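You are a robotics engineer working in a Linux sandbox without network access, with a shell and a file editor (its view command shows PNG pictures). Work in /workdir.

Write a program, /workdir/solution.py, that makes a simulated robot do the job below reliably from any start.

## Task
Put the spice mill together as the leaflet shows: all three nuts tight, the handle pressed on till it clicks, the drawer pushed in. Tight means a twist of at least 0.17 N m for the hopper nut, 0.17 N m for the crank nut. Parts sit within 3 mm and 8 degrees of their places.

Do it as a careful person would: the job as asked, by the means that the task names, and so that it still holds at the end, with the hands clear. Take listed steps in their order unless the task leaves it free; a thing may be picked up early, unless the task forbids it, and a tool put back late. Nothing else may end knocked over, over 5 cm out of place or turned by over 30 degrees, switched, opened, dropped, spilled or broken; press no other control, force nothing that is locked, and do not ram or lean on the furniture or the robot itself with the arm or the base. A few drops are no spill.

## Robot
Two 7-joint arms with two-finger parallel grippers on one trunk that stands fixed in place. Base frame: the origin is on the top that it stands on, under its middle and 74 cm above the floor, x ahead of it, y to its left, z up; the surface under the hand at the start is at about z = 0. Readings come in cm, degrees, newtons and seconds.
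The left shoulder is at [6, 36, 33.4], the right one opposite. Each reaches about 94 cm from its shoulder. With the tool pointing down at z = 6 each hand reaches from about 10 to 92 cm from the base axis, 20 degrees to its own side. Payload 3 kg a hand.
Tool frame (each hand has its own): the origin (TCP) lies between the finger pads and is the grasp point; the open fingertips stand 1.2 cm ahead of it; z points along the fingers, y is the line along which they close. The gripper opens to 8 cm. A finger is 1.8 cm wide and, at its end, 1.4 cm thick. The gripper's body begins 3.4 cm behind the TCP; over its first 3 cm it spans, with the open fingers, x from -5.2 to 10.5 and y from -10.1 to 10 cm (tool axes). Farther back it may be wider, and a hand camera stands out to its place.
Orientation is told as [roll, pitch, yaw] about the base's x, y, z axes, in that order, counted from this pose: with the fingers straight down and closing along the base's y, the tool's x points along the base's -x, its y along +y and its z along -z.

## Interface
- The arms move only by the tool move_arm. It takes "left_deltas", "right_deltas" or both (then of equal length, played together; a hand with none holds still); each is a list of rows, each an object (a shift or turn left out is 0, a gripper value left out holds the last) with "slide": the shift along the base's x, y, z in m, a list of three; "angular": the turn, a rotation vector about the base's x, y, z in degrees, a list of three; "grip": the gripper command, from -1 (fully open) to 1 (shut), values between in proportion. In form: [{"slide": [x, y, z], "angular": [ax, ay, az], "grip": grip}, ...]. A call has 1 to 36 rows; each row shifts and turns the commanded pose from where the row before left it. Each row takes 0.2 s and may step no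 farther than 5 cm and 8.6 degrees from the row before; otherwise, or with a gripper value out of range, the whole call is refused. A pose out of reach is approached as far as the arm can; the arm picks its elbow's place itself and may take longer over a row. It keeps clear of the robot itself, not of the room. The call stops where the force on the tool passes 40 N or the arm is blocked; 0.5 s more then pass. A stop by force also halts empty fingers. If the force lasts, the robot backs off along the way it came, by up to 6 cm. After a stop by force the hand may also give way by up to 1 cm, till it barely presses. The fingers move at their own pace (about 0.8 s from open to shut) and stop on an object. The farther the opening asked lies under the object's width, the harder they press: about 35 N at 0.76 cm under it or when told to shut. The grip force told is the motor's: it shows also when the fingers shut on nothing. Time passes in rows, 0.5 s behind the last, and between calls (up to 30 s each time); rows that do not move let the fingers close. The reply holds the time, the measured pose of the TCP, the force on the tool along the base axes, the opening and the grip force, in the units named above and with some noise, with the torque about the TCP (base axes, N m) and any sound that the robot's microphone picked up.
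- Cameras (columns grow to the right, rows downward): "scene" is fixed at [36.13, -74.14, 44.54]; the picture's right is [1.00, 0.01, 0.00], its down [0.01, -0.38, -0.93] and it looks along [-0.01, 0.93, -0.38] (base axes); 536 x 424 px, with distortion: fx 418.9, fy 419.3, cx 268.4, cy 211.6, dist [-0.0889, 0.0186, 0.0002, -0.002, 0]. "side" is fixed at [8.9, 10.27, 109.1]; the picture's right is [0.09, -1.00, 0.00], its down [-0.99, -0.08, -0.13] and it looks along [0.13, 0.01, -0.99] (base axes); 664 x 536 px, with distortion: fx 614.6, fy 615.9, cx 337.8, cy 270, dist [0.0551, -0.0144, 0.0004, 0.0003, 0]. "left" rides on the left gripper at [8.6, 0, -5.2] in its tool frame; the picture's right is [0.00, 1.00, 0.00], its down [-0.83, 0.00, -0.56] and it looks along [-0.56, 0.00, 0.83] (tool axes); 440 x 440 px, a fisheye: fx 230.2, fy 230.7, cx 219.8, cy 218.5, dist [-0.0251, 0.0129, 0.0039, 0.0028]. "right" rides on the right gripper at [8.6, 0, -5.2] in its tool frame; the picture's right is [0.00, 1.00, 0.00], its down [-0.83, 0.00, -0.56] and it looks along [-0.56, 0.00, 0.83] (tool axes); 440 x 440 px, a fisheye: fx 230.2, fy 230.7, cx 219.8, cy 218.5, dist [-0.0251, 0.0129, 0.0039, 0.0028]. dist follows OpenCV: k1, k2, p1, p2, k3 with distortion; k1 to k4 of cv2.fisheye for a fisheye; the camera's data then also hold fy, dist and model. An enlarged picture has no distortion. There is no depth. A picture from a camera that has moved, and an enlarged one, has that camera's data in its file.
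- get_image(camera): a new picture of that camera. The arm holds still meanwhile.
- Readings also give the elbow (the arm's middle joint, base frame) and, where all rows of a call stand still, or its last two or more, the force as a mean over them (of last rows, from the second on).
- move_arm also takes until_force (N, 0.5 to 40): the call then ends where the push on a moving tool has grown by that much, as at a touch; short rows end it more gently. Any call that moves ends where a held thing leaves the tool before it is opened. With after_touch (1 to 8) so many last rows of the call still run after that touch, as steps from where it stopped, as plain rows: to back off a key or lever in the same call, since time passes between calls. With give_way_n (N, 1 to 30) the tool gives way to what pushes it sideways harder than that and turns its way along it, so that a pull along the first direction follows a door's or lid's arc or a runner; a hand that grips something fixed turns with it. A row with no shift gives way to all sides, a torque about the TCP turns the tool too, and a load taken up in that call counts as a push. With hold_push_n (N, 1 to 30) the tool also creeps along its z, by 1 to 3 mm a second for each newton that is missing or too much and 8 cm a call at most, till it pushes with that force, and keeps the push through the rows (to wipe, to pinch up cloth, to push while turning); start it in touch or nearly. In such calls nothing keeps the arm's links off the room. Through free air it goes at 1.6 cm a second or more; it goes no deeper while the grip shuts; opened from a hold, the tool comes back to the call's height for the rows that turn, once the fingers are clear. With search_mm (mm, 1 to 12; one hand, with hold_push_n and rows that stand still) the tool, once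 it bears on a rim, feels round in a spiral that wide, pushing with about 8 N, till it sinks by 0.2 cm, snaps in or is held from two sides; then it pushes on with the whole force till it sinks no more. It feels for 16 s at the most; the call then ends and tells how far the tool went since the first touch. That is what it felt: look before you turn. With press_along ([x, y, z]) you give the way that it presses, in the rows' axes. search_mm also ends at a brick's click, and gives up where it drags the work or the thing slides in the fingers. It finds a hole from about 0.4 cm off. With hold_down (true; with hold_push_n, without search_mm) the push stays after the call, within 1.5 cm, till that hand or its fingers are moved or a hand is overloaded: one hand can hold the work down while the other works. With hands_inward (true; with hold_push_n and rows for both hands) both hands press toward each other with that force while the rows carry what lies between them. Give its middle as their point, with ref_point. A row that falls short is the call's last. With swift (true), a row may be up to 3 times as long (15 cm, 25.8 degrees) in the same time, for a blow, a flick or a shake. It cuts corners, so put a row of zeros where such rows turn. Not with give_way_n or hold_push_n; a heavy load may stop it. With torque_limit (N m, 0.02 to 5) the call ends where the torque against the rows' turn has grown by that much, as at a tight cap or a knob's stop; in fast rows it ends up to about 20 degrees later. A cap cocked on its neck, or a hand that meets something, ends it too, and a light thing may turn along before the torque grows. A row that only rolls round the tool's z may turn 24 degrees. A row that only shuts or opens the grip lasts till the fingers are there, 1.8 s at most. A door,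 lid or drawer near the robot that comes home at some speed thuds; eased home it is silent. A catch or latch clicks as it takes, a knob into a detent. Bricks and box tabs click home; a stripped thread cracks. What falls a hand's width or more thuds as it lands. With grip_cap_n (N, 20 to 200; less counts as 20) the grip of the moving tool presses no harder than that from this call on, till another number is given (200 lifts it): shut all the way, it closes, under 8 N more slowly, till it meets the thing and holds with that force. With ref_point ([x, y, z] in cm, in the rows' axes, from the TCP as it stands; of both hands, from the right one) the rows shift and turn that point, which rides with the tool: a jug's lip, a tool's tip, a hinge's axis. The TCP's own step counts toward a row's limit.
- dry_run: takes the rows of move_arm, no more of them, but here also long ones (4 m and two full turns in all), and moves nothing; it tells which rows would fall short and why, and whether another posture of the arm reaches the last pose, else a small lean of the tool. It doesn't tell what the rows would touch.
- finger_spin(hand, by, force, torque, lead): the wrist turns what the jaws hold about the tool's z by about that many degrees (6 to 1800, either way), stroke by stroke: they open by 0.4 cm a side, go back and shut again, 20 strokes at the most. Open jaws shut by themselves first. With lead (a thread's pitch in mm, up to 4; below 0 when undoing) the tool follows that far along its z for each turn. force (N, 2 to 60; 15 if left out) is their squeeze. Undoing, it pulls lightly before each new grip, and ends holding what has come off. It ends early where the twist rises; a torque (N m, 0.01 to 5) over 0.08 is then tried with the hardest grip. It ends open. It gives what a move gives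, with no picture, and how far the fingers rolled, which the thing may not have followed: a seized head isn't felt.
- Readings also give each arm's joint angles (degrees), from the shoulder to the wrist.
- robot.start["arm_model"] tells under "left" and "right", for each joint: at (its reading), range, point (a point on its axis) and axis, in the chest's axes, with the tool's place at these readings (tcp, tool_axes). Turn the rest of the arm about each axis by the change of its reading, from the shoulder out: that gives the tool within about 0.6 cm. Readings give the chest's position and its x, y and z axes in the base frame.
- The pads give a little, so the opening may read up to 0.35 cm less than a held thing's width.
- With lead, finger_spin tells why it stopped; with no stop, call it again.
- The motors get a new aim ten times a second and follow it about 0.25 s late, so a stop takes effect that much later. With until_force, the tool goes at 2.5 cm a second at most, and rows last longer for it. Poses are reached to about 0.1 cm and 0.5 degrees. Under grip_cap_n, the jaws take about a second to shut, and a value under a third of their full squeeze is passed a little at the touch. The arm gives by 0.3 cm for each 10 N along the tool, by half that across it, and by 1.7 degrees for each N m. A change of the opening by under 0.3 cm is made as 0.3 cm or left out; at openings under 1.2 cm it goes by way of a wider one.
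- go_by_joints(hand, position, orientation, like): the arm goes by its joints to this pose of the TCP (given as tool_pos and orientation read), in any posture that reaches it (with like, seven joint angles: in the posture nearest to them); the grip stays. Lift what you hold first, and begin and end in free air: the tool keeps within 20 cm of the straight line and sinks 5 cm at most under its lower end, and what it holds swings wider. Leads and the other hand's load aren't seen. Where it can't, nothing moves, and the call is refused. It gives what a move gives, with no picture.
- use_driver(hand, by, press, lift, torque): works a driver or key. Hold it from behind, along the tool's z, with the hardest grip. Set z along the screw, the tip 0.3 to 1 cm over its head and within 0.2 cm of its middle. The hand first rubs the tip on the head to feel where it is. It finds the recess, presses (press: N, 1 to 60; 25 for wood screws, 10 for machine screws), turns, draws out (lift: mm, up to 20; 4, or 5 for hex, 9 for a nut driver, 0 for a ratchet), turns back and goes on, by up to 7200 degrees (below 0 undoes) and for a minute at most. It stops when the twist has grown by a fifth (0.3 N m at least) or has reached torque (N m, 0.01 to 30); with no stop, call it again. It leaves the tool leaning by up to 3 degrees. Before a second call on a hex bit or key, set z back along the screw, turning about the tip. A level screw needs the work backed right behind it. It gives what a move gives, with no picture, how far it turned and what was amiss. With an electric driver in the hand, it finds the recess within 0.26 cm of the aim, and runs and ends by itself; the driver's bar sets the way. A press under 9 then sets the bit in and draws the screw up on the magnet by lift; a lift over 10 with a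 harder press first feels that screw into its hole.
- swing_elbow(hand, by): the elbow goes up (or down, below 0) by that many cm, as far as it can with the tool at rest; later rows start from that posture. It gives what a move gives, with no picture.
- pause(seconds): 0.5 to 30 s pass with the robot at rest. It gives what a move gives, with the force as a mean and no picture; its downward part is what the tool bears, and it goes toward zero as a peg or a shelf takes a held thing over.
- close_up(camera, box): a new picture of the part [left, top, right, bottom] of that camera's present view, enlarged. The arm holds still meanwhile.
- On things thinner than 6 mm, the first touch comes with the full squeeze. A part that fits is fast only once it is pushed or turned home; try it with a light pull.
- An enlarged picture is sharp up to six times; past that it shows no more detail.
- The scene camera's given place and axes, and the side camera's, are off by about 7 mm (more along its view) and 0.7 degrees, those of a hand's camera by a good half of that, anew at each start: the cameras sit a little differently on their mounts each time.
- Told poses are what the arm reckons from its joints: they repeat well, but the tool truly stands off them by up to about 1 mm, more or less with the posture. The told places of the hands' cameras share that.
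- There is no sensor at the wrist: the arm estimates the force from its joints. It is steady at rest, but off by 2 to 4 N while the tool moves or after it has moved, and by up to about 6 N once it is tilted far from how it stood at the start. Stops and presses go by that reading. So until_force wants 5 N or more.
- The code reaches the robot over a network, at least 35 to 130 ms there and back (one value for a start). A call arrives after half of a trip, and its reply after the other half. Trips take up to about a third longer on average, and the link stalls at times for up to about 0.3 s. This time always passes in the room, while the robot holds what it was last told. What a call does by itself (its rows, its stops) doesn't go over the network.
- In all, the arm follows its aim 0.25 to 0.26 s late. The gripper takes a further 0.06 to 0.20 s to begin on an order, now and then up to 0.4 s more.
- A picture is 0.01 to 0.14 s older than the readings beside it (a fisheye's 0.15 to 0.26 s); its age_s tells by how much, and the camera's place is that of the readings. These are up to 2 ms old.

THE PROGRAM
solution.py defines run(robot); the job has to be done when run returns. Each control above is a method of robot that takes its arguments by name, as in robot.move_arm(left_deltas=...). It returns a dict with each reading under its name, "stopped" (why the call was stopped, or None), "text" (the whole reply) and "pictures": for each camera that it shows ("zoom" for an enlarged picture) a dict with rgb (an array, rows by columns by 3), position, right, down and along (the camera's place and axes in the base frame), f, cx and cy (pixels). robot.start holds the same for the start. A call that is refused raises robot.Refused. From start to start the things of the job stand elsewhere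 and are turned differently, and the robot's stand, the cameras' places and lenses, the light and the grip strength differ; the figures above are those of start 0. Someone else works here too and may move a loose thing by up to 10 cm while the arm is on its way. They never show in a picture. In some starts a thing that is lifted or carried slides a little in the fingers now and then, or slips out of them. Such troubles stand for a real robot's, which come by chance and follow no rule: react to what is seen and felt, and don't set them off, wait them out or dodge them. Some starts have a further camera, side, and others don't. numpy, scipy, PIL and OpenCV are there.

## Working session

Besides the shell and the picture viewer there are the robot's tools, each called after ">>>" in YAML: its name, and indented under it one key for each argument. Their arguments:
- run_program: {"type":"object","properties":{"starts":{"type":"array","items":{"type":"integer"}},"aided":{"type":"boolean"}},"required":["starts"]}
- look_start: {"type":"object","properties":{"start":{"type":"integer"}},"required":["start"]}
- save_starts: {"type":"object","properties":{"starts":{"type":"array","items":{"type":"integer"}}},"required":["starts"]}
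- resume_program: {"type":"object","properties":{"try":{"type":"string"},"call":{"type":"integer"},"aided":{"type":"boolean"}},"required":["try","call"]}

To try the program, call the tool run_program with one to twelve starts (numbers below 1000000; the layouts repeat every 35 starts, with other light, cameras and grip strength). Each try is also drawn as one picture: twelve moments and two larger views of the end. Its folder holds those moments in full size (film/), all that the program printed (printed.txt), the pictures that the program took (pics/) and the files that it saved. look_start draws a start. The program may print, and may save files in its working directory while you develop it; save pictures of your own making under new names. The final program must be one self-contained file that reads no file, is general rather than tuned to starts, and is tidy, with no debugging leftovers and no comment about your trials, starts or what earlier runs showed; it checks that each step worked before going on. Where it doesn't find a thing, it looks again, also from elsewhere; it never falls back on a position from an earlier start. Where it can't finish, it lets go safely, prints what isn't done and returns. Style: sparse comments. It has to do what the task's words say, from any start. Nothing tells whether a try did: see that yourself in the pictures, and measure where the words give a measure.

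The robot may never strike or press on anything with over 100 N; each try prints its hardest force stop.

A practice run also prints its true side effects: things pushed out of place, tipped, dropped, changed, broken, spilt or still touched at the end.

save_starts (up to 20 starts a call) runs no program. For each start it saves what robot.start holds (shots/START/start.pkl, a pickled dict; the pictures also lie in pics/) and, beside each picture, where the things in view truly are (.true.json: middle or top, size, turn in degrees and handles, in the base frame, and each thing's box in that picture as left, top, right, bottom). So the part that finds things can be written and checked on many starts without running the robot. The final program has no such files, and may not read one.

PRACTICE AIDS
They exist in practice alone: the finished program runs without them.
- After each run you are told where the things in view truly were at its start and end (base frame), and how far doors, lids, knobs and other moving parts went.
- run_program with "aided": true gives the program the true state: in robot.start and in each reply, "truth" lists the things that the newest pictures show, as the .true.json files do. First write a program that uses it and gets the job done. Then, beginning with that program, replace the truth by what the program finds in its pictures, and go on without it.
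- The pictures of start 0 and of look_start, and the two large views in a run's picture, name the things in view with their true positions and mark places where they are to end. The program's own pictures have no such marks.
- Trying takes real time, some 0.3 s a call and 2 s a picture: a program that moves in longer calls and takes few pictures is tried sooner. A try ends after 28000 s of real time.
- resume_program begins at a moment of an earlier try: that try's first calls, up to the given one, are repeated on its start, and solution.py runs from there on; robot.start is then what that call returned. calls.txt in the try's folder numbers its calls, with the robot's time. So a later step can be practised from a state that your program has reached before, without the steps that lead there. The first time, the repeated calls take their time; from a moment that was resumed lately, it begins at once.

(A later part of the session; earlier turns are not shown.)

```bash
cd /workdir; cat src/d_parts.py; grep -h "offset hopper nut" runs/057_start*/log.txt | awk '{print $6,$7,$8,$9,$10,$11}' | head -40
```

```text
# ---------------------------------------------------------------- the parts
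# Each part's frame has its origin on its axis, level with its foot. Fronts face -y.

CASE_TOP, BEARING, STUD_X, STUD_TOP, FRONT, SILL = 8.6, 6.42, 7.2, 10.5, -5.49, 1.0
SHEET, IN_HOLDER = at(z=0.25, roll=60), at(z=0.8)


def on_front(half_width, low, high):
    return apply(at(0, FRONT, roll=90), lifted(oblong(half_width, (high - low) / 2, y=(high + low) / 2), 0))


def case_mesh():
    corner = heading((8.65, -FRONT))
    angles = np.sort(np.r_[0:360:10, corner, 180 - corner, 180 + corner, 360 - corner])
    body = polygon(angles, [(0, 8.65), (90, -FRONT), (180, 8.65), (270, -FRONT)])
    pocket, bore = regular(angles, 6, 2.15), 1.7 * unit(body)
    wood = stack((0.9 * body, SILL), (body, SILL), (body, CASE_TOP), (pocket * 1.043, CASE_TOP),
                 (pocket, CASE_TOP - 0.1), (pocket, 6.9), (bore, 6.9), (bore, 5.5))
    studs = [lathe((0.3, CASE_TOP), (0.3, STUD_TOP - 0.1), (0.22, STUD_TOP), (0, STUD_TOP), x=x, count=16)
             for x in (STUD_X, -STUD_X)]
    return Mesh(prism(oblong(9.49, 6.6, 0.3), 0.2, 0.8), wood, prism(oblong(2.5, 0.81), 5.6, BEARING), *studs,
                marks=[lifted(circle(0.48), BEARING), lifted(pocket, CASE_TOP - 0.1),
                       on_front(4.28, SILL, 4.55), on_front(4.0, 4.95, 6.55)])


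def hopper_mesh():
    quarter = np.array([(8.7, 0.84), (8.62, 1.13), (8.42, 1.38), (8.16, 1.53), (2.9, 2.85)])
    half = np.r_[quarter, quarter[::-1] * (-1, 1)]
    holes = [lifted(circle(0.36, x, 16), 0.47) for x in (STUD_X, -STUD_X)]
    bowl = lathe((2.85, 0.47), (2.76, 0.47), (3.6, 4.5), (3.3, 4.5), (2.46, 0.47))
    return Mesh(prism(np.r_[half, -half], 0, 0.47), bowl,
                marks=[lifted(oblong(3.18, 0.9), 4.5), lifted(circle(0.55), 4.5), *holes])


def spindle_mesh():
    return Mesh(lathe((0, 0), (0.25, 0), (0.33, 0.1), (0.33, 0.95), (1.3, 0.95), (1.3, 1.62), (0.665, 3.58),
                      (0.5, 3.58), (0.5, 8.9), (0, 8.9), count=24),
                prism(oblong(0.354, 0.354), 8.9, 9.68),
                lathe((0.293, 9.68), (0.293, 10.7), (0.21, 10.78), (0, 10.78), count=16))


def ring_mesh():
    flats = regular(np.arange(0, 360, 10), 6, 2.1)
    return Mesh(stack((0.9 * flats, 0), (flats, 0), (flats, 2.4), (circle(1.65), 2.4), (circle(1.28), 1.2),
                      (circle(1.45), 0), (0.9 * flats, 0)))


def crank_mesh():
    hub, tip = oblong(4.63, 0.89, 0.42, 3.59), oblong(4.63, 0.89, 0.7, 3.59)
    return Mesh(prism(np.r_[tip[:6], hub[6:18], tip[18:]], 0, 0.78),
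                lathe((0.4, 0.78), (0.4, 2.28), (0.3, 2.38), (0, 2.38), x=STUD_X, count=16),
                marks=[lifted(oblong(0.385, 0.385), 0.78)])


def drawer_mesh():
    walls = [(oblong(4.23 - inset, 4.78 - inset, max(0.32 - inset, 0.02), y=4.7), z)
             for inset, z in ((0, 0), (0, 3.2), (0.06, 3.34), (0.2, 3.4), (0.34, 3.34), (0.4, 3.2), (0.4, 0.35))]
    middle = 0 * walls[0][0] + (0, 4.7)
    knob = lathe((0.45, 0), (0.45, 0.8), (0.87, 1.18), (0.87, 1.98), (0, 1.98), count=24)
    return Mesh(stack((middle, 0), *walls, (middle, 0.35)), prism(oblong(4.78, 0.38, y=-0.51), 0, 3.68),
                apply(at(0, -0.87, 1.92, roll=90), knob))


def leaflet_mesh():
    panels = [lifted(oblong(4.3, 3.0, x=15.3, y=4.8), 0), lifted(oblong(4.9, 2.3, x=5.1, y=20.7), 0)]
    return Mesh(apply(SHEET, prism(oblong(21, 15.2, y=15.2), -0.1, 0)), marks=apply(SHEET, panels))


def washer(radius, hole, height, bevel):
    return Mesh(lathe((0.9, 0), (radius - bevel, 0), (radius, bevel), (radius, height - bevel),
                      (radius - bevel, height), (hole, height), (hole, 0), (0.9, 0)))


def post(radius, low, high, x=0.0, y=0.0):
    return block(at(x, y, (low + high) / 2), (radius, radius, (high - low) / 2), radius)


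def slab(hx, hy, low, high, x=0.0, y=0.0):
    return block(at(x, y, (low + high) / 2), (hx, hy, (high - low) / 2))


def across(width, z, yaws=range(0, 360, 20), x=0.0, y=0.0):
    """Holds (frame, width): the pads meet at the frame's origin, closing along its y."""
    return [(at(x, y, z, yaw), width) for yaw in yaws]


def endwise(width):
    return [(at(z=width / 2, roll=roll), width) for roll in (90, -90)]


class Kind:
    """A part's shape and how it is handled.

    The mesh is to see it by, the blocks to avoid it and the spheres to carry it. A turn by period maps it on
    itself (0: any turn). It is fitted by one of its holds and may be shifted about by the spare ones too.
    Besides upright it can lie in the rests given as (pitch, roll). The jaws open by play round it, and it counts
    as seen where a share sure of its outline shows.
    """

    def __init__(self, name, tint, mesh, blocks, spheres=(), period=360, holds=(), spare=(), rests=(), play=1.6, sure=0.42):
        self.name, self.tint, self.mesh, self.blocks, self.period = name, tint, mesh, blocks, period
        self.play, self.sure = play, sure
        self.holds, self.spare = list(holds), list(spare)
        self.spheres = np.array(spheres, float).reshape(-1, 4)
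        self.middle = (mesh.points.min(0) + mesh.points.max(0)) / 2
        self.radius = norm(mesh.points - self.middle).max()
        self.rests = []
        for pitch, roll in ((0, 0), *rests):
            T = at(pitch=pitch, roll=roll)
            foot = apply(T, mesh.points)[:, 2].min() if pitch or roll else 0
            self.rests.append(shifted(T, -np.r_[apply(T, self.middle)[:2], foot]))

    def spread(self, width):
        return min(width + self.play, 8)


# A colour against the table's: log ratios of red to green and of green to blue, the greatest brightness, and the
# share of a part that shows it at the least.
Tint = collections.namedtuple('Tint', 'red yellow bright share')
WALNUT, BEECH, RED = Tint(0.29, 0.2, 0, 0.25), Tint(0.16, 0.26, 0.4, 0.55), Tint(0.7, 0.03, 0.3, 0.15)
BRASS, GREEN = Tint(0.2, 0.66, 2, 0.2), Tint(-0.42, 0.3, 0, 0.5)
STEEL, IRON, BLACK = Tint(0, 0, 2, 0.8), Tint(0, 0, -0.3, 0.35), Tint(0, 0, -0.6, 0.5)

CASE = Kind('case', WALNUT, case_mesh(),
            [slab(9.5, 6.6, 0, SILL), slab(8.7, 5.5, 0, CASE_TOP), post(0.3, 8, STUD_TOP, STUD_X),
             post(0.3, 8, STUD_TOP, -STUD_X)], sure=0.3)
HOLDER = Kind('holder', BEECH, Mesh(prism(oblong(3, 3), 0, 1.8)), [slab(3, 3, 0, 1.8)], period=90)
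SPINDLE = Kind('spindle', STEEL, spindle_mesh(), [post(1.3, 1, 3), post(0.5, 0, 9), post(0.35, 9, 10.8)],
               [(0, 0, 1.5, 1.5)] + bead((0, 0, 4), (0, 0, 10), 0.7, 4), 90,
               across(1.0, 7.65, range(0, 360, 30)), rests=[(96.3, 0)], sure=0.33)
RING = Kind('burr ring', IRON, ring_mesh(), [post(2.4, 0, 2.4)], [(*p, 1.2, 1.2) for p in circle(1.3, count=6)], 60,
            across(4.2, 2.35, range(30, 360, 60)), across(4.8, 1.2, range(0, 360, 60)) + endwise(2.4),
            [(90, 0), (180, 0)])
HOPPER = Kind('hopper', RED, hopper_mesh(), [slab(8.7, 1.9, 0, 0.5), slab(5.5, 2.8, 0, 0.5), post(3.6, 0, 4.5)],
              [(0, 0, 3.3, 3.3)] + [(x, y, 1, 1) for x in (-7.8, -5.5, 5.5, 7.8) for y in (-1, 1)], 180,
              across(1.8, 4.3, (0, 180)) + across(7.0, 4.4), rests=[(0, 99.5), (180, 0)], play=0.9)
NUT = Kind('hopper nut', BRASS, washer(1.25, 0.32, 1.3, 0.07), [post(1.25, 0, 1.3)], [(0, 0, 1.2, 1.2)], 0,
           across(2.4, 1.0), across(2.4, 1.5) + endwise(1.3), [(90, 0)])
COLLAR = Kind('collar', GREEN, washer(1.2, 0.535, 1.1, 0.06), [post(1.2, 0, 1.1)], [(0, 0, 1.2, 1.2)], 0,
              across(2.35, 1.0), endwise(1.1), [(90, 0)])
CRANK = Kind('crank', STEEL, crank_mesh(), [slab(4.65, 0.9, 0, 0.8, 3.6), post(0.4, 0, 2.4, STUD_X)],
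             bead((-0.2, 0, 0.9), (7.4, 0, 0.9), 0.9, 6), 360, across(1.78, 1.0, (0, 180), x=1.6),
             [(at(x, 0, 0.5, yaw), 1.78) for x in (0.2, 4, 6) for yaw in (0, 180)]
             + [(at(4, 0, 0.39, roll=roll), 0.78) for roll in (90, -90)],
             [(0, 90), (0, -90), (-11.4, 180)], sure=0.35)
CAP = Kind('crank nut', BLACK, Mesh(lathe((0, 1.4), (0.32, 1.4), (0.32, 0), (1.23, 0), (1.23, 1.24), (1.11, 1.68),
                                   (0.65, 1.9), (0, 2.0)), marks=[lifted(circle(1.11), 1.68)]),
           [post(1.25, 0, 2)], [(0, 0, 1.25, 1.25)], 0, across(2.4, 1.0), across(2.35, 2.2) + endwise(2.0),
           [(90, 0), (180, 0)])
HANDLE = Kind('handle', BEECH, Mesh(lathe((0, 1.7), (0.41, 1.7), (0.41, 0), (0.95, 0), (1.19, 0.8), (1.295, 1.9),
                                   (1.28, 2.97), (0.76, 3.47), (0, 3.49))),
              [post(1.3, 0, 3.5)], [(0, 0, 1.2, 1.15), (0, 0, 2.3, 1.25)], 0,
              across(2.6, 2.3), endwise(3.5), [(94, 0), (180, 0)])
DRAWER = Kind('drawer', BEECH, drawer_mesh(),
              [slab(4.2, 4.8, 0, 3.4, y=4.7), slab(4.8, 0.45, 0, 3.8, y=-0.45), slab(0.9, 1, 1, 2.8, y=-1.9)],
              [(x, y, 1.8, 1.8) for x in (-3, 0, 3) for y in (0.5, 3, 5.5, 8)], 360,
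              across(1.74, 1.35, (90, 270), y=-2.15) + across(0.4, 2.3, (90, 270), 4.03, 2.3)
              + across(0.4, 2.3, (90, 270), -4.03, 2.3), across(0.4, 2.3, (0, 180), 0, 9.28), [(90, 0), (-90, 0), (180, 0)],
              sure=0.33)
MILL = Kind('mill', WALNUT, CASE.mesh.joined(HOPPER.mesh, at(z=CASE_TOP)),
            CASE.blocks + [post(3.6, 8, 13.1), post(1.3, 8, 17.2), slab(8.5, 1.3, 8, 10.5),
                           slab(4.2, 0.9, 14.3, 15.2, 4), post(1.35, 15, 18.6, STUD_X)])
LEAFLET = Kind('leaflet', WALNUT, leaflet_mesh(),
               [block(SHEET @ at(0, 15.2, -1), (21.5, 15.8, 1.4)), slab(15, 5, 0, 12, y=15)])


class Part:
    """A thing on the table; once it is fitted, seat is its pose on the case."""

    def __init__(self, kind, pose=None):
        self.kind, self.mesh, self.pose, self.seat = kind, kind.mesh, pose, None
        self.tried, self.to_turn, self.pushes, self.tumbled = [], 0, 0, False

    def grudge(self, hand, grasp):
        """An extra cost for grasps like those already tried."""
        return sum(0.4 for h, g in self.tried if h is hand and norm(turn_between(g, grasp)) < 25)

    @property
    def rests(self):
        """The ways it may lie on the table, the likeliest first."""
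        usual = self.kind.rests[self.kind in (SPINDLE, HANDLE)]
        return [usual] + [rest for rest in self.kind.rests if rest is not usual and self.tumbled and self.kind is not SPINDLE]

    @property
    def middle(self):
        return apply(self.pose, self.kind.middle)

    @property
    def points(self):
        return apply(self.pose, self.kind.mesh.points)

    @property
    def blocks(self):
        return [(self.pose @ T, half, rounding) for T, half, rounding in self.kind.blocks]


def gripper_mesh(width):
    fingers = [prism(oblong(hx, hy, y=side * (width / 2 + y)), low, high) for side in (-1, 1)
               for hx, hy, y, low, high in ((1.0, 0.72, 0.66, -0.7, 1.25), (1.15, 0.8, 1.5, -1.8, -0.6), (1.2, 1.0, 1.9, -4, -1.7))]
    return Mesh(*fingers, prism(oblong(2.1, 10.2), -9, -3.3))

0.79 [ 0.04 0.02 -0.03] ypr[
0.73 [0.07 0. 0.01] ypr[-0.1 -1.3
0.74 [ 0.02 -0.01 0.01] ypr[-1.1
0.71 [ 0.05 -0.02 0.03] ypr[-0.1
0.69 [ 0.05 -0.02 0.03] ypr[
0.75 [-0.03 -0.01 0. ] ypr[-0.1
0.69 [ 0.04 -0.02 0.04] ypr[-0.3
0.68 [ 0.04 -0.02 0.04] ypr[
0.7 [ 0.03 -0.02 0.04] ypr[-0.2
0.74 [0.04 0.02 0.04] ypr[ 0.2
0.66 [0.07 0.01 0.05] ypr[-0.2 -1.
0.73 [0.06 0.02 0.02] ypr[-0.3 -2.1
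0.82 [0.01 0.01 0.57] ypr[-0.1 0.1
0.76 [ 0.02 0.06 -0.07] ypr[-0.2
0.75 [-0.09 0.02 0.54] ypr[-0.1 -0.1
0.74 [-0.06 0.01 -0.02] ypr[ 0.1
0.82 [ 0.05 -0.02 0.58] ypr[-0.2
0.77 [-0.05 0.08 -0.03] ypr[ 0.5
0.87 [-0.03 -0.02 0.59] ypr[ 0.2
0.74 [ 0.01 0.02 -0.01] ypr[-0.1
0.82 [0.05 0.03 0.56] ypr[-0.2 -0.1
0.79 [ 0.03 -0.03 0.03] ypr[0.8
0.78 [ 0.09 -0. 0.6 ]
0.76 [-0.02 -0.05 -0.01] ypr[-0.3 -0.2
0.77 [-0. -0.02 0.61] ypr[-0.4 -0.2
0.74 [-0.01 -0.06 0.02] ypr[ 0.3
0.77 [0.02 0. 0.61] ypr[ 0.2
0.74 [-0.03 -0.09 -0.06] ypr[ 0.2
0.86 [-0. -0.01 0.59] ypr[-0.1 0.1
0.79 [-0.05 -0.01 -0.04] ypr[-0.2 0.3
0.82 [-0.02 -0.01 0.61] ypr[ 0.
0.72 [ 0.03 -0.05 -0.01] ypr[
0.76 [0.05 0.03 0.56] ypr[-0.4 0.
0.79 [ 0.03 -0.08 -0.04] ypr[
0.82 [-0. 0. 0.54] ypr[-0.3 -0.2
0.76 [ 0. -0.09 -0.03] ypr[0.3
0.85 [-0.02 0.04 0.61] ypr[ 0.2
0.7 [0.01 0. 0.06] ypr[ 0.3
0.8 [ 0. -0.01 0.59] ypr[
0.75 [0.04 0.05 0.04] ypr[0.7 0.1
```

```bash
cd /workdir; cat src/g_move.py
```

```text
# ---------------------------------------------------------------- picking and placing

AWKWARD = 3.5
Move = collections.namedtuple('Move', 'cost hand grasp width q_from goal q_to')
# How a part is fitted on a base: its seats there, the pitches of the grasp, and the offsets it passes on its way.
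Fitting = collections.namedtuple('Fitting', 'base seats pitches way')


@functools.cache
def grasps(kind, pitches, spare=False):
    """The tool's poses on the part, with its width there, to which the open fingers come without meeting it."""
    found = []
    for (hold, width), pitch in itertools.product(kind.holds + kind.spare * spare, pitches):
        grasp = hold @ at(pitch=pitch) @ DOWN @ at(z=-0.35)
        front = [(x, side * (kind.spread(width) / 2 + y), z) for x in (-0.9, 0, 0.9) for side in (-1, 1)
                 for y, z in ((0.1, 1.2), (0.7, 1.2), (1.35, 1.2), (2.2, -0.7), (2.8, -1.8))]
        front += [(x, y, -3.2) for x in (-2, 0, 2) for y in range(-10, 11)]
        if not kind.mesh.hides(apply(grasp, -80 * Z), apply(grasp, front)).any():
            found.append((grasp, width))
    return found


def off_table(grasp, *poses):
    """The grasp, raised on the part till the fingertips clear the table with the part at each of these poses."""
    for pose in poses:
        T = pose @ grasp
        lowest = T[2, 3] + 1.2 * T[2, 2] - 0.9 * abs(T[2, 0]) - 3 * abs(T[2, 1])
        grasp = inv(pose) @ shifted(T, max(0, 0.2 - lowest) * Z)
    return grasp


def lift_off(part, pose, T):
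    """Where the tool goes from T once it holds the part at this pose: off the mill or out of the holder straight up."""
    if pose[2, 3] > 5:
        return shifted(T, max(17.5 - pose[2, 3], 3) * Z)
    return shifted(T, 5 * Z) if part.kind is SPINDLE else shifted(back(T, 4), Z)


def level(T):
    """Whether the tool at T points downward, with both fingers equally high."""
    return T[2, 2] < -0.2 and abs(T[2, 1]) < 0.15


def reach_for(room, part, pose, grasp):
    """Cost and postures for reaching to the part at this pose and away again, or None."""
    T = pose @ grasp
    if T[2, 2] < -0.2:
        return room.follow([back(T, 6), shifted(T, 0.3 * Z), lift_off(part, pose, T)])


def retreat(T):
    return shifted(back(T, 5), 2 * Z)


def way_in(fitting, seat, grasp):
    poses = [fitting.base.pose @ at(*offset) @ seat @ grasp for offset in fitting.way]
    return poses + [retreat(poses[-1])]


def plan_way_in(room, fitting, seat, grasp):
    """Cost and postures for the way in, or None; looking across the mill at an outlying seat costs more."""
    poses = way_in(fitting, seat, grasp)
    plan = room.follow(poses)
    aside = norm((poses[0] @ CAMERA - fitting.base.pose)[:2, 3]) if norm(seat[:2, 3]) > 6 else np.inf
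    return plan and (plan[0] + max(0, 2 - aside / 6), plan[1])


def plan_fitting(cell, part, pose, fitting):
    """The best way to take the part from this pose straight to the case, or None."""
    moves = []
    for hand in cell.hands:
        rooms, at_seat = {}, {}
        for grasp, width in grasps(part.kind, fitting.pitches):
            room = rooms.setdefault(width, hand.room(part.kind.spread(width), (part,), alone=True))
            grasp = off_table(grasp, pose)
            pick = level(pose @ grasp) and reach_for(room, part, pose, grasp)
            for seat in fitting.seats if pick else ():
                key = (width, *(seat @ grasp).round(2).ravel())
                if key not in at_seat:
                    at_seat[key] = plan_way_in(room, fitting, seat, grasp)
                if at_seat[key]:
                    cost, postures = at_seat[key]
                    cost += pick[0] + norm(pick[1][-1] - postures[0]) / 250 + 1 + grasp[2, 2] + width / 10
                    cost += part.grudge(hand, grasp)
                    moves.append(Move(cost, hand, grasp, width, pick[1][0], seat, postures[0]))
    return min(moves, key=best, default=None)


def plan_delivery(hand, fitting):
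    """The best way to fit the part as it sits in the fingers, or None."""
    part, grasp, width = hand.held, inv(hand.grasp), hand.span
    hand.held = None
    room = hand.room(width + 1, (part,), alone=True)
    hand.held = part
    plans = [(seat, plan_way_in(room, fitting, seat, grasp)) for seat in fitting.seats]
    return min((Move(plan[0] + norm(plan[1][0] - hand.q) / 100, hand, grasp, width, None, seat, plan[1][0])
                for seat, plan in plans if plan), key=best, default=None)


def free_spots(cell, part, reserved=()):
    """A few places on the table with room for the part and a hand."""
    spots = np.array([(x, y, 0) for x in range(16, 50, 2) for y in range(-44, 46, 2)], float)
    room = np.min([block_distance(blk, spots + h * Z) + (3 if blk[0][2, 3] + blk[1][2] < 2.6 else 0)
                   for blk in [*cell.blocks((part,)), *cell.stand, *reserved] for h in (1, 8)], 0) - part.kind.radius
    worth = np.where(room > 4.5, np.minimum(room, 11) - norm(spots - part.middle) / 12, -np.inf)
    for _ in range(5):
        if np.isfinite(worth.max()):
            spot = spots[worth.argmax()]
            yield spot
            worth[norm(spots - spot) < 14] = -np.inf


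def places(cell, part, pose, reserved=()):
    """The rests that are no less upright than this pose, the most upright first, each with spots for it."""
    for rest in sorted(part.kind.rests, key=lambda T: -T[2, 2]):
        if part.kind is SPINDLE and rest[2, 2] > 0.9:
            yield IN_HOLDER, cell.parts['holder'].pose[:3, 3]
        elif rest[2, 2] > pose[2, 2] - 0.3:
            yield from ((rest, spot) for spot in free_spots(cell, part, reserved))


def plan_puts(room, part, grasp, rest, spot):
    for goal in (at(*spot, yaw) @ rest for yaw in range(0, 360, 30)):
        put = reach_for(room, part, goal, grasp)
        if put:
            yield put[0], goal, put[1][-1]


def plan_picks(cell, part, pose):
    """Ways to take the part by any of its holds, as (cost, the grasp's share of it, hand, grasp, width, room)."""
    picks = []
    for hand, (grasp, width) in itertools.product(cell.hands, grasps(part.kind, range(0, 360, 10), True)):
        if level(pose @ grasp):
            room = hand.room(part.kind.spread(width), (part,), alone=True)
            pick = reach_for(room, part, pose, off_table(grasp, pose))
            if pick:
                extra = 1 + (pose @ grasp)[2, 2] + part.grudge(hand, grasp)
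                picks.append((pick[0] + extra, extra, hand, grasp, width, room))
    return sorted(picks, key=best)


def plan_shifts(cell, part, pose, reserved=()):
    """Ways to set the part down elsewhere."""
    picks = plan_picks(cell, part, pose)
    for rest, spot in places(cell, part, pose, reserved):
        moves = []
        usable = [pick for pick in picks if level(rest @ pick[3])]
        for _, extra, hand, grasp, width, room in usable[:8]:
            grasp = off_table(grasp, pose, rest)
            pick = reach_for(room, part, pose, grasp)
            for cost, goal, q in plan_puts(room, part, grasp, rest, spot) if pick else ():
                cost += pick[0] + extra + norm(pick[1][-1] - q) / 250
                moves.append(Move(cost, hand, grasp, width, pick[1][0], goal, q))
        yield from sorted(moves, key=best)[:2]


def plan_shift(cell, part, pose, fitting, depth):
    """A move on the table after which the part can be fitted with at most depth more such moves."""
    plans = []
    for move in itertools.islice(plan_shifts(cell, part, pose), (12, 4, 2)[depth]):
        then = plan_shift(cell, part, move.goal, fitting, depth - 1) if depth else \
            plan_fitting(cell, part, move.goal, fitting)
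        if then:
            plans.append(move._replace(cost=move.cost + then.cost))
        if len(plans) == (1 if depth else 6):
            break
    return min(plans, key=best, default=None)


def take(part, move):
    hand = move.hand
    hand.cell.suspect = part
    park(hand.other)
    part.tried.append((hand, move.grasp))
    hand.grip(part.kind.spread(move.width))
    hand.travel(move.q_from, back(part.pose @ move.grasp, 6))
    sight(hand, part)
    T = part.pose @ move.grasp
    if hand.touch(T, 0.4, 12):
        part.tried += 4 * part.tried[-1:]
    else:
        hand.settle(T)
    if norm((hand.pose - T)[:3, 3]) > 0.7:
        raise Failed(f'the fingers do not get to the {part.kind.name}')
    hand.grip(0)
    log('gripped', brief(hand.cell.state, hand.name))  #D
    if not -0.45 < hand.width - move.width < 0.3:
        hand.grip(part.kind.spread(move.width))
        raise Failed(f'the fingers missed the {part.kind.name}')
    hand.held, hand.grasp, hand.span = part, inv(hand.pose) @ part.pose, hand.width
    hand.grasp[1, 3] = inv(move.grasp)[1, 3]
    hand.way_out = [lift_off(part, part.pose, hand.pose)]
    hand.back_out()
    hand.cell.squeeze = 0.0
    inspect(hand)


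def let_go(hand, pose, width, away):
    """Leaves the held part at this pose and takes the open hand away from it."""
    hand.held.pose, hand.held = pose, None
    hand.grip(min(width, 8))
    hand.way_out = [away]
    hand.back_out()


def put(hand, goal, q):
    part = hand.held
    hand.travel(q, lift_off(part, goal, goal @ inv(hand.grasp)))
    inspect(hand)
    T = goal @ inv(hand.grasp)
    if not hand.touch(shifted(T, Z), 0.5, 10):
        hand.touch(shifted(T, -0.1 * Z), 0.2, 6)
    log('put', brief(hand.cell.state, hand.name))  #D
    let_go(hand, goal, part.kind.spread(hand.span), back(hand.pose, 6))


def hanging(part, grasp, height=1.8, pitch=0, roll=0):
    """The part's pose over the origin with the tool leaning so, at this height or as low as the part lets it."""
    pose = at(z=height, pitch=pitch, roll=roll) @ DOWN @ inv(grasp)
    lowest = apply(pose, part.mesh.points)[:, 2].min()
    return shifted(pose, max(0, 0.2 - lowest) * Z - apply(pose, part.kind.middle) * (1, 1, 0))


def set_down(hand, reserved=()):
    """Puts the held part on the table, to be taken anew; where it has no rest, as it hangs."""
    park(hand.other)
    part, hand.held = hand.held, None
    room, grasp = hand.room(part.kind.spread(hand.span), (part,)), inv(hand.grasp)
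    hand.held = part
    anyhow = [(hanging(part, grasp), spot) for spot in free_spots(hand.cell, part, reserved)]
    for rest, spot in (*places(hand.cell, part, DOWN, reserved), *anyhow):
        plans = list(plan_puts(room, part, off_table(grasp, rest), rest, spot))
        if plans:
            put(hand, *min(plans, key=lambda plan: plan[0] + norm(plan[2] - hand.q) / 100)[1:])
            if any(rest is pose for pose, _ in anyhow):
                raise Failed(f'the {part.kind.name} had to be put down as it hung')
            return
    raise Failed(f'no place to put the {part.kind.name} down')


def steady(move):
    """Whether the held part still sits in the fingers as the move has it."""
    return alike(inv(move.hand.grasp), move.grasp, 0.8, 10)


def shift_part(part, move, reserved=()):
    log('shift', part.kind.name, move.hand.name, round(move.cost, 2), fmt(part.pose @ move.grasp @ DOWN), fmt(move.goal))  #D
    take(part, move)
    if steady(move):
        put(move.hand, move.goal, move.q_to)
    else:
        set_down(move.hand, reserved)


def put_aside(cell, part, reserved):
    """Takes a loose part out of the reserved blocks; tells whether there was a way."""
    move = min(itertools.islice(plan_shifts(cell, part, part.pose, reserved), 6), key=best, default=None)
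    if move:
        shift_part(part, move, reserved)
    return bool(move)


def plan_push(cell, part, reserved):
    """The best way to push the part toward open table with shut fingers, as (cost, hand, poses, posture), or None."""
    things, plans = cell.blocks((part,)) + cell.stand, []
    rooms = [(hand, hand.room(0, (part,), alone=True)) for hand in cell.hands]
    middle = part.middle * (1, 1, 0) + 0.5 * Z

    def crowding(point):
        return np.log(sum(np.exp(-block_distance(blk, point + 3 * Z) / 3) for blk in (*things, *reserved)))

    for direction, length in itertools.product(range(0, 360, 30), (6, 4)):
        way = about(2, direction) @ X
        if gap(things, part.points + np.linspace(2, length, 4)[:, None, None] * way) < 0.3:
            continue
        gain = crowding(middle) - crowding(middle + length * way)
        in_reach = bool(plan_picks(cell, part, shifted(part.pose, length * way)))
        if gain < -0.5 * (not reserved) and not in_reach:
            continue
        behind = next(middle - s * way for s in np.arange(2, 12, 0.3) if gap(part.blocks, middle[None] - s * way) > 2)
        cost = norm(behind - middle) / 2 - 2 * gain - 3 * in_reach - length / 2
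        for (hand, room), yaw, pitch in itertools.product(rooms, range(0, 360, 45), (0, -20, -32, 25, 45)):
            start = at(*behind[:2], 1.75, direction + yaw, pitch) @ DOWN
            end = shifted(start, (length + 1) * way)
            poses = [back(start, 5), start, end, shifted(back(end, 5), -way)]
            plan = room.follow(poses)
            if plan:
                plans.append((cost + plan[0] + yaw % 90 / 30, hand, poses, plan[1][0]))
    return min(plans, key=best, default=None)


def push_out(cell, part, reserved=()):
    """Pushes a part that no hand can take; tells whether there was a way."""
    plan = part.kind is not SPINDLE and part.pose[2, 3] < 5 and plan_push(cell, part, reserved)
    if not plan:
        return False
    _, hand, (above, start, end, away), q = plan
    log('push', part.kind.name, hand.name, fmt(start @ DOWN), fmt(end @ DOWN))  #D
    cell.suspect = part
    park(hand.other)
    hand.grip(0)
    hand.travel(q, above)
    if not hand.touch(start, 0.5, 10):
        hand.touch(end, 0.4, 12)
        part.pose = shifted(part.pose, (hand.pose - start)[:3, 3] * (0.85, 0.85, 0))
    hand.way_out = [shifted(away, (hand.pose - end)[:3, 3])]
    hand.back_out()
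    find_again(cell)
    return True


def tip_over(cell, part):
    """Lets a tumbled part go in a lean from which it falls nearer to upright, if a hand can."""
    options = []
    for cost, _, hand, grasp, width, room in plan_picks(cell, part, part.pose):
        grasp = off_table(grasp, part.pose)
        for lean in ((1.8, 50, 0), (1.8, -25, 0), (5, 0, 45), (5, 0, -45)):
            leant = hanging(part, grasp, *lean)
            lands = part.mesh.toppled(leant[2, :3])[2]
            if lands > part.pose[2, 2] + 0.4:
                options.append((cost / 10 - 2 * round(lands) - leant[2, 2], hand, grasp, width, room, leant))
    spots = [*free_spots(cell, part), part.middle * (1, 1, 0)]
    for (_, hand, grasp, width, room, leant), spot in itertools.product(sorted(options, key=best)[:8], spots):
        puts = list(plan_puts(room, part, grasp, leant, spot))
        if puts:
            cost, goal, q = min(puts, key=best)
            log('tip', part.kind.name, hand.name, fmt(goal))  #D
            shift_part(part, Move(cost, hand, grasp, width, reach_for(room, part, part.pose, grasp)[1][0], goal, q))
            raise Failed(f'the {part.kind.name} had to be tipped over')


def pick_up(cell, part, fitting):
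    """Takes the part and returns the move that fits it, or else shifts it or a neighbour so that there will be one."""
    move = plan_fitting(cell, part, part.pose, fitting)
    if not move and part.pose[2, 2] < min(part.rests[0][2, 2] - 0.4, 0.6):
        tip_over(cell, part)
    shifts = (plan_shift(cell, part, part.pose, fitting, depth) for depth in range(1 if move else 3))
    shift = None if move and move.cost < AWKWARD else next(filter(None, shifts), None)
    if move and not (shift and shift.cost < move.cost):
        log('fit plan', part.kind.name, move.hand.name, round(move.cost, 2), move.width, fmt(move.grasp @ DOWN))  #D
        take(part, move)
        return move
    if shift:
        return shift_part(part, shift)
    movable = [other for other in cell.loose if other is not part and other.kind is not SPINDLE and len(other.tried) < 2]
    neighbours = sorted(((gap(other.blocks, part.points), other) for other in movable), key=best)
    reserved = [post(8, 0, 5, *part.middle[:2])]
    if not any(put_aside(cell, other, reserved) for away, other in neighbours if away < 12) and not push_out(cell, part):
        # In a narrow gap, the margin round the gripper's body is given up bit by bit.
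        if cell.squeeze > 1:
            raise Failed(f'no way to take the {part.kind.name}')
        cell.squeeze += 0.4
        log('squeeze', cell.squeeze)  #D


def fetch(cell, part, fitting):
    """Brings the part before its seat, setting it down on the way if it needs another grasp."""
    for _ in range(8):
        hand = next((hand for hand in cell.hands if hand.held is part), None)
        move = plan_delivery(hand, fitting) if hand else pick_up(cell, part, fitting)
        if move and steady(move):
            park(move.hand.other)
            move.hand.travel(move.q_to, way_in(fitting, move.goal, move.grasp)[0])
            return move
        if hand:
            set_down(hand)
    raise Failed(f'no way to bring the {part.kind.name} to its place')


def line_up(move, base, offset):
    """Holds the part at this offset from its seat, going by pictures of both; returns the tool's pose at the seat."""
    hand, name = move.hand, move.hand.held.kind.name
    for reach in (0.8, 0.4):
        log('showing', showing(hand, base, hand.pose))  #D
        if showing(hand, base, hand.pose) > 0.1 and hand.held.kind is not DRAWER:
            sight(hand, base, reach)
        elif reach > 0.5:
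            peek(hand, base)
        if not inspect(hand):
            raise Failed(f'the {name} is not seen well in the fingers')
        if not steady(move):
            raise Failed(f'the {name} has shifted in the fingers')
        hand.settle(base.pose @ at(*offset) @ move.goal @ inv(hand.grasp))
    hand.way_out.append(hand.pose)
    log('aligned', brief(hand.cell.state, hand.name))  #D
    return base.pose @ move.goal @ inv(hand.grasp)


def feel_in(hand, T, slack):
    """Lowers the held part till the tool is at T, feeling round where it bears on a rim."""
    hand.touch(shifted(T, -0.15 * Z), 0.15, 6)
    log('lowered', (hand.pose - T)[:3, 3].round(2), brief(hand.cell.state, hand.name))  #D
    for width in (3, 4):
        if (hand.pose - T)[2, 3] > slack:
            hand.play([{}] * 5, hold_push_n=8, search_mm=width, press_along=[0, 0, -1])
            log('felt', (hand.pose - T)[:3, 3].round(2), brief(hand.cell.state, hand.name))  #D
    if (hand.pose - T)[2, 3] > slack:
        raise Failed(f'the {hand.held.kind.name} does not go in')


def peck_in(hand, T, way, offsets, slack):
    """Advances the held part this way till the tool is at T; where it meets a rim, it backs off and tries beside."""
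    before = (hand.pose - T)[:3, 3] @ way * way
    for offset in offsets:
        goal = shifted(T, offset)
        hand.settle(shifted(goal, before))
        hand.touch(shifted(goal, 0.15 * way), 0.09, 6)
        log('pecked', np.round(offset, 2), round((T - hand.pose)[:3, 3] @ way, 2), brief(hand.cell.state, hand.name))  #D
        if (T - hand.pose)[:3, 3] @ way < slack:
            return goal
        hand.line(shifted(goal, before))
    raise Failed(f'the {hand.held.kind.name} does not go in')
```

```bash
cd /workdir; cat src/j_find.py src/k_run.py
```

```text
# ---------------------------------------------------------------- finding things

WORKTOP, SURE = slab(39, 76, -1, 1, x=33), 0.5
LOOKOUTS = [(42, 18), (42, 46), (30, 2), (52, 34), (26, 56)]


def blurred(image, sigma):
    return cv2.GaussianBlur(image.astype(np.float32), (0, 0), sigma)


def grown(mask, by):
    return cv2.dilate(mask.astype(np.uint8), np.ones((2 * by + 1,) * 2, np.uint8)) > 0


def likeness(colour, tint):
    """Which of these colours suit the tint; glare may pale it."""
    cast, hue, full = colour[..., :2], unit(np.array(tint[:2])), norm(np.array(tint[:2]))
    depth = np.clip(cast @ hue, min(0.5 * full, 0.2), 1.6 * full)
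    off = norm(cast - depth[..., None] * hue)
    return (off < (0.06 + 0.15 * depth if full else 0.13)) & (colour[..., 2] < tint.bright)


class Outlook:
    """A hand's wide picture of the table, with the pixels that no known thing covers and their colours."""

    def __init__(self, hand, view, known):
        self.hand, self.view, self.eye = hand, view, view.pose[:3, 3]
        self.free = self.uncovered(known)
        light = np.log(blurred(view.rgb, 0.7) + 8)
        shade, cast = light.mean(2), -np.diff(light, axis=2)
        self.detail = np.abs(shade - blurred(shade, 2))
        grey = self.free & (norm(cast) < 0.3) & (blurred(self.detail, 2) < 0.025)
        values = np.dstack([cast, shade])
        usual = np.median(values[grey], 0) if grey.any() else np.zeros(3)
        bare = (grey & (norm(cast - usual[:2]) < 0.17))[..., None]
        self.colour = values - (blurred(values * bare, 12) + 0.02 * usual) / (blurred(bare, 12)[..., None] + 0.02)

    def ground(self, uv, z=0.0):
        rays = self.view.rays(uv)
        return self.eye + rays * (z - self.eye[2]) / np.minimum(rays[..., 2:], -0.1)

    def uncovered(self, known):
        hand, cell = self.hand, self.hand.cell
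        uv = np.stack(np.meshgrid(*(np.arange(2, n, 5.0) for n in self.view.size)), -1)
        ground = self.ground(uv)
        free = self.view.inside(uv) & (norm(ground - self.eye) < 1.9 * self.eye[2]) & (block_distance(WORKTOP, ground) < 0)
        points = ground[free]
        rays = np.linspace(points, self.eye, 40)
        hidden = np.min([block_distance(blk, rays) for blk in cell.stand], (0, 1)) < 0.3
        for blk in (blk for part in known for blk in part.blocks):
            hidden |= block_distance(blk, rays[:int((blk[0][2, 3] + blk[1][2]) * 40 / self.eye[2]) + 9]).min(0) < 0.1
        centres, radii = hand.other.arm.spheres(hand.other.q, hand.other.riders())
        hidden |= (norm(np.cross(unit(points - self.eye)[:, None], centres[0] - self.eye)) < radii).any(1)
        for mesh, T in hand.screens:
            hidden |= mesh.hides(apply(inv(T), self.eye), apply(inv(T), points))
        free[free] = ~hidden
        return ~grown(~free.repeat(5, 0).repeat(5, 1), 2)

    def shape(self, mesh, pose):
        mask = np.zeros(self.free.shape, np.uint8)
        for corners in self.view.project(apply(pose, mesh.triangles)).round().astype(np.int32):
            cv2.fillConvexPoly(mask, corners, 1)
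        return mask > 0

    def spots(self, kind):
        """Places on the table with a blob of this kind's colour and about its size."""
        like = likeness(self.colour, kind.tint) & self.free
        like = like * np.minimum(self.detail / 0.04, 1) ** 2 if kind.tint is STEEL else like
        sigma = 0.4 * kind.radius * self.view.focal[0] / self.eye[2]
        xx, xy, yy = (cv2.Sobel(blurred(like, sigma), cv2.CV_32F, 2 - k, k) * sigma ** 2 / 4 for k in range(3))
        strength = -(xx + yy) / 2 - 0.8 * np.hypot((xx - yy) / 2, xy)
        peak = (strength > 0.012) & (strength == cv2.dilate(strength, np.ones((int(3 * sigma) | 1,) * 2, np.uint8)))
        uv = np.argwhere(peak & self.free)[np.argsort(-strength[peak & self.free])[:10], ::-1]
        return self.ground(uv, min(kind.middle[2], 0.55 * kind.radius))

    def suits(self, kind, pose):
        """Whether a part at this pose is mostly in view, has its kind's colour and stands on the grey table."""
        shape = self.shape(kind.mesh, pose)
        around = grown(shape, 10) & ~grown(shape, 3) & self.free
        if not around.any() or self.view.inside(self.view.project(apply(pose, kind.mesh.points))).mean() < 0.85:
            DBG['shares'] = 0, 0, 0  #D
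            return False
        like, grey = likeness(self.colour[shape], kind.tint), likeness(self.colour[around], STEEL)
        DBG['shares'] = self.free[shape].mean(), like.mean(), grey.mean()  #D
        return self.free[shape].mean() > 0.55 and like.mean() > kind.tint.share and grey.mean() > 0.75


def match(view, part, spot, reach, screens):
    """The pose near this spot in which the part best suits the picture, as (score, pose)."""
    kind, rests = part.kind, part.rests
    step, found, results = max(reach / 9, 0.15), [], [(0.0, None)]
    for rest in rests:
        period = 360 if abs(rest[2, 2]) < 0.9 else kind.period or 1
        yaws = np.linspace(0, period, int(np.radians(period) * kind.radius / step / 2.5) + 1, endpoint=False)
        for sector in np.array_split(yaws, max(period // 90, 1)):
            poses = [at(*spot[:2], 0, yaw) @ rest for yaw in sector]
            found += [(score, T, rest) for score, T in search(view, part.mesh, poses, grid(reach, step), step, screens)]
    for _, T, rest in sorted(found, key=best)[-4:]:
        score, T = refine([view], part.mesh, T, (0.4, 0.4, 0, 0, 0, 8), 1.5 * step, screens, pivot=kind.middle)
        results.append((score - 0.06 * (rest is not rests[0]), T))
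    return max(results, key=best)


def locate(outlook, part):
    """Tries the likeliest places for the part in enlarged pictures; returns its pose, or None."""
    hand, kind = outlook.hand, part.kind
    spots = [*outlook.spots(kind), *([] if part.pose is None else [part.middle])]
    guesses = [match(outlook.view, part, spot, 0.5 * kind.radius + 0.6, hand.screens) for spot in spots]
    guesses = [guess for guess in guesses if guess[0] > 0.35 and outlook.suits(kind, guess[1])]
    for first, pose in sorted(guesses, key=best, reverse=True)[:3]:
        view = hand.zoom(apply(pose, part.mesh.points), 1.5)
        score, pose = match(view, part, apply(pose, kind.middle), 1.3, hand.screens)
        dbg_found(outlook, part, view, first, score, pose)  #D
        if score > SURE - 0.1 * (kind is CASE) and outlook.suits(kind, pose):
            return pose


def locate_leaflet(outlook, part):
    view, screens = outlook.view, outlook.hand.screens
    poses = [at(x, y, 0, yaw) for x in (44, 52, 60) for y in range(-48, 49, 8) for yaw in range(-105, -74, 3)]
    poses = [T for T in poses if view.inside(view.project(apply(T, part.kind.mesh.points))).mean() > 0.7]
    found = search(view, part.kind.mesh, poses, grid(5.8, 0.5), 0.5, screens, 4) if poses else []
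    fits = [refine([view], part.kind.mesh, T, (1, 1, 0.3, 0.5, 0.5, 3), 1.0, screens) for _, T in found]
    score, pose = max(fits, key=best, default=(0, None))
    dbg_found(outlook, part, view, score, score, pose)  #D
    return at(*pose[:2, 3], 0, yaw_of(pose)) if score > SURE + 0.08 else None


def locate_spindle(outlook, part):
    """The spindle stands in its holder, or else it lies on the table."""
    hand, holder = outlook.hand, outlook.hand.cell.parts['holder']
    if holder.pose is not None and norm((holder.middle - outlook.eye)[:2]) < 0.8 * outlook.eye[2]:
        standing = Part(SPINDLE, holder.pose @ IN_HOLDER)
        if outlook.view.inside(outlook.view.project(standing.points)).all():
            view, screens = hand.zoom(standing.points), hand.screens + [(HOLDER.mesh, holder.pose)]
            score, pose = refine([view], SPINDLE.mesh, standing.pose, (0.2, 0.2, 0, 0, 0, 10), 0.3, screens)
            dbg_found(outlook, part, view, score, score, pose)  #D
            if score > 0.4:
                return pose
    return locate(outlook, part) if part.tumbled else None


def scan(hand, wanted):
    """Looks for the wanted parts from where the hand stands, and takes those it finds off the list.

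    A part that was taken for a piece of a bigger one goes back on the list.
    """
    cell, view = hand.cell, hand.picture()
    dbg('wide', view, tool=hand.pose, w=hand.width, hand=hand.name, qs=[g.q for g in cell.hands])  #D
    for part in [part for part in cell.parts.values() if part in wanted]:
        known = [other for other in cell.known if (other if other.seat is None else cell.case) not in wanted]
        lesser = [other for other in known if cell.unseen and other.kind.radius < part.kind.radius and other.kind is not HOLDER]
        outlook = Outlook(hand, view, [other for other in known if other not in lesser])
        pose = {LEAFLET: locate_leaflet, SPINDLE: locate_spindle}.get(part.kind, locate)(outlook, part)
        if pose is not None:
            if part.kind is CASE and part.pose is not None and pose[:3, 0] @ part.pose[:3, 0] < 0:
                pose = pose @ at(yaw=180)
            cell.place(part, pose)
            wanted.remove(part)
            wanted += [other for other in lesser if gap(part.blocks, other.middle[None]) < 0.8]


def find(cell, wanted, lookouts):
    """Goes from one lookout (point, distance, slant) to the next till the wanted parts are found."""
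    wanted = list(wanted)
    for point, distance, slant in lookouts:
        if wanted:
            with contextlib.suppress(Failed):
                scan(look_at(cell, point, distance, slant, (0, 30, -30, 60, -60)), wanted)
    if wanted:
        raise Failed('not found: ' + ', '.join(part.kind.name for part in wanted))


def all_lookouts(near):
    points = [np.array((x, side * y, 0)) for side in ((1, -1) if near[1] > 0 else (-1, 1)) for x, y in LOOKOUTS]
    return [(point, 44, 20) for point in points] + [(point + (-5, 7, 0), 36, 28) for point in points[::-1]]


def face_front(cell):
    """Tells the case's front from its back by the dark opening for the drawer."""
    case = cell.case
    x, z = np.meshgrid(np.arange(-8, 8.1, 0.25), np.arange(1.8, 4, 0.25))
    face = np.stack([x, 0 * x + FRONT, z], -1)
    for pose in sorted((case.pose, case.pose @ at(yaw=180)), key=lambda T: -T[0, 1]):
        with contextlib.suppress(Failed):
            hand = look_at(cell, apply(pose, (0, FRONT, 3)), 36, 32, yaw_of(pose) + np.array([90, 70, 110, 50, 130]))
            sight(hand, case)
            view = hand.zoom(apply(pose, face).reshape(-1, 3))
            red = np.log(sample(view.rgb[..., 0].astype(np.float32), view.project(apply(pose, face))) + 8)
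            contrast = np.median(red[np.abs(x) < 3.5]) - np.median(red[np.abs(x) > 5])
            log('front', round(contrast, 2))  #D
            dbg('front', view)  #D
            return cell.place(case, case.pose @ at(yaw=180 * ((contrast < -0.4) != (pose[:3, 0] @ case.pose[:3, 0] > 0))))
    raise Failed("the case's front is not seen")


def survey(cell):
    """Finds all things, keeping above what is not yet seen."""
    kinds = (LEAFLET, CASE, HOPPER, DRAWER, HOLDER, SPINDLE, NUT, NUT, COLLAR, CAP, RING, HANDLE, CRANK)
    for kind in kinds:
        cell.parts[kind.name + ' 2' * (kind.name in cell.parts)] = Part(kind)
    leaflet, case, *others = cell.parts.values()
    cell.unseen = [slab(100, 100, 0, 12), slab(30, 100, 0, 27, x=76)]
    for hand in cell.hands:
        hand.grip(8)
    find(cell, [leaflet], [((62, y, 8), distance, 52) for distance in (50, 42) for y in (10, -14, 30, -32)])
    cell.unseen.pop()
    find(cell, [case], all_lookouts(Y))
    for hand in cell.hands:
        calibrate(hand)
    face_front(cell)
    find(cell, others, all_lookouts(-Y))
    cell.unseen.pop()
    dbg_survey(cell)  #D


def find_again(cell):
    """Looks anew for the case and for the part that was last handled, unless a hand or the mill has it."""
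    part = cell.suspect or cell.case
    part.tumbled = part.kind is not CASE
    for thing in dict.fromkeys([cell.case, cell.parts['holder'] if part.kind is SPINDLE else part, part]):
        if thing.seat is not None or thing not in cell.known:
            continue
        if thing.pose[2, 3] > 5 and gap(cell.case.blocks, thing.points) < 9:
            with contextlib.suppress(Failed):
                sight(look_at(cell, thing.middle, 22, 30, range(0, 360, 30)), thing)
                continue
        point = thing.middle * (1, 1, 0)
        nearby = [(point + offset, 36, 20) for offset in (6 * X, 12 * Y, -12 * Y, -6 * X)]
        with contextlib.suppress(Failed):
            find(cell, [thing], nearby + all_lookouts(point))


# ---------------------------------------------------------------- the job

STEPS = [
    ('room round the case', 'case', make_room),
    ('spindle in its bearing', 'spindle', fit_spindle),
    ('burr ring in its pocket', 'burr ring', fit_ring),
    ('hopper on the case', 'hopper', fit_hopper),
    ('first hopper nut tight', 'hopper nut', fit_hopper_nut),
    ('second hopper nut tight', 'hopper nut 2', fit_hopper_nut),
    ('collar on the spindle', 'collar', fit_collar),
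    ('crank on the square', 'crank', fit_crank),
    ('crank nut tight', 'crank nut', fit_crank_nut),
    ('crank along the case', 'crank', point_crank),
    ('handle pressed on', 'handle', fit_handle),
    ('crank still along the case', 'crank', point_crank),
    ('drawer pushed in', 'drawer', fit_drawer),
    ('crank left along the case', 'crank', point_crank),
]


def withdraw(cell):
    """Takes both hands out of the work, opening the fingers if they hold no loose part."""
    for hand in cell.hands:
        with contextlib.suppress(Failed):
            if hand.way_out and not hand.held and hand.width > 0.5:
                hand.grip(min(hand.width + 1, 8))
            hand.back_out()


def recover(cell, tries):
    withdraw(cell)
    holder = next((hand for hand in cell.hands if hand.held), None)
    if holder and tries % 2 == 0:
        set_down(holder)
    find_again(cell)


def carry_out(cell, part, step):
    for tries in range(12):
        try:
            if tries:
                recover(cell, tries)
            return step(cell, part)
        except Failed as why:
            print(f'trying again: {why}')
            log('FAILED', why)  #D
    raise Failed('too many tries')


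def clear_away(cell):
    withdraw(cell)
    for hand in cell.hands:
        with contextlib.suppress(Failed):
            if hand.held:
                set_down(hand)
            park(hand)


def assemble(cell, steps):
    while steps:
        _, name, step = steps[0]
        log('STEP', steps[0][0])  #D
        carry_out(cell, cell.parts[name], step)
        steps.pop(0)
        checkpoint(cell, str(len(STEPS) - len(steps)))  #D


def run(robot):
    cell, steps = Cell(robot), list(STEPS)
    try:
        survey(cell)
        assemble(cell, steps)
    except Failed as why:
        print(f'stopping: {why}')
    clear_away(cell)
    print('not done: ' + ', '.join(title for title, _, _ in steps) if steps else 'the spice mill is together')
```

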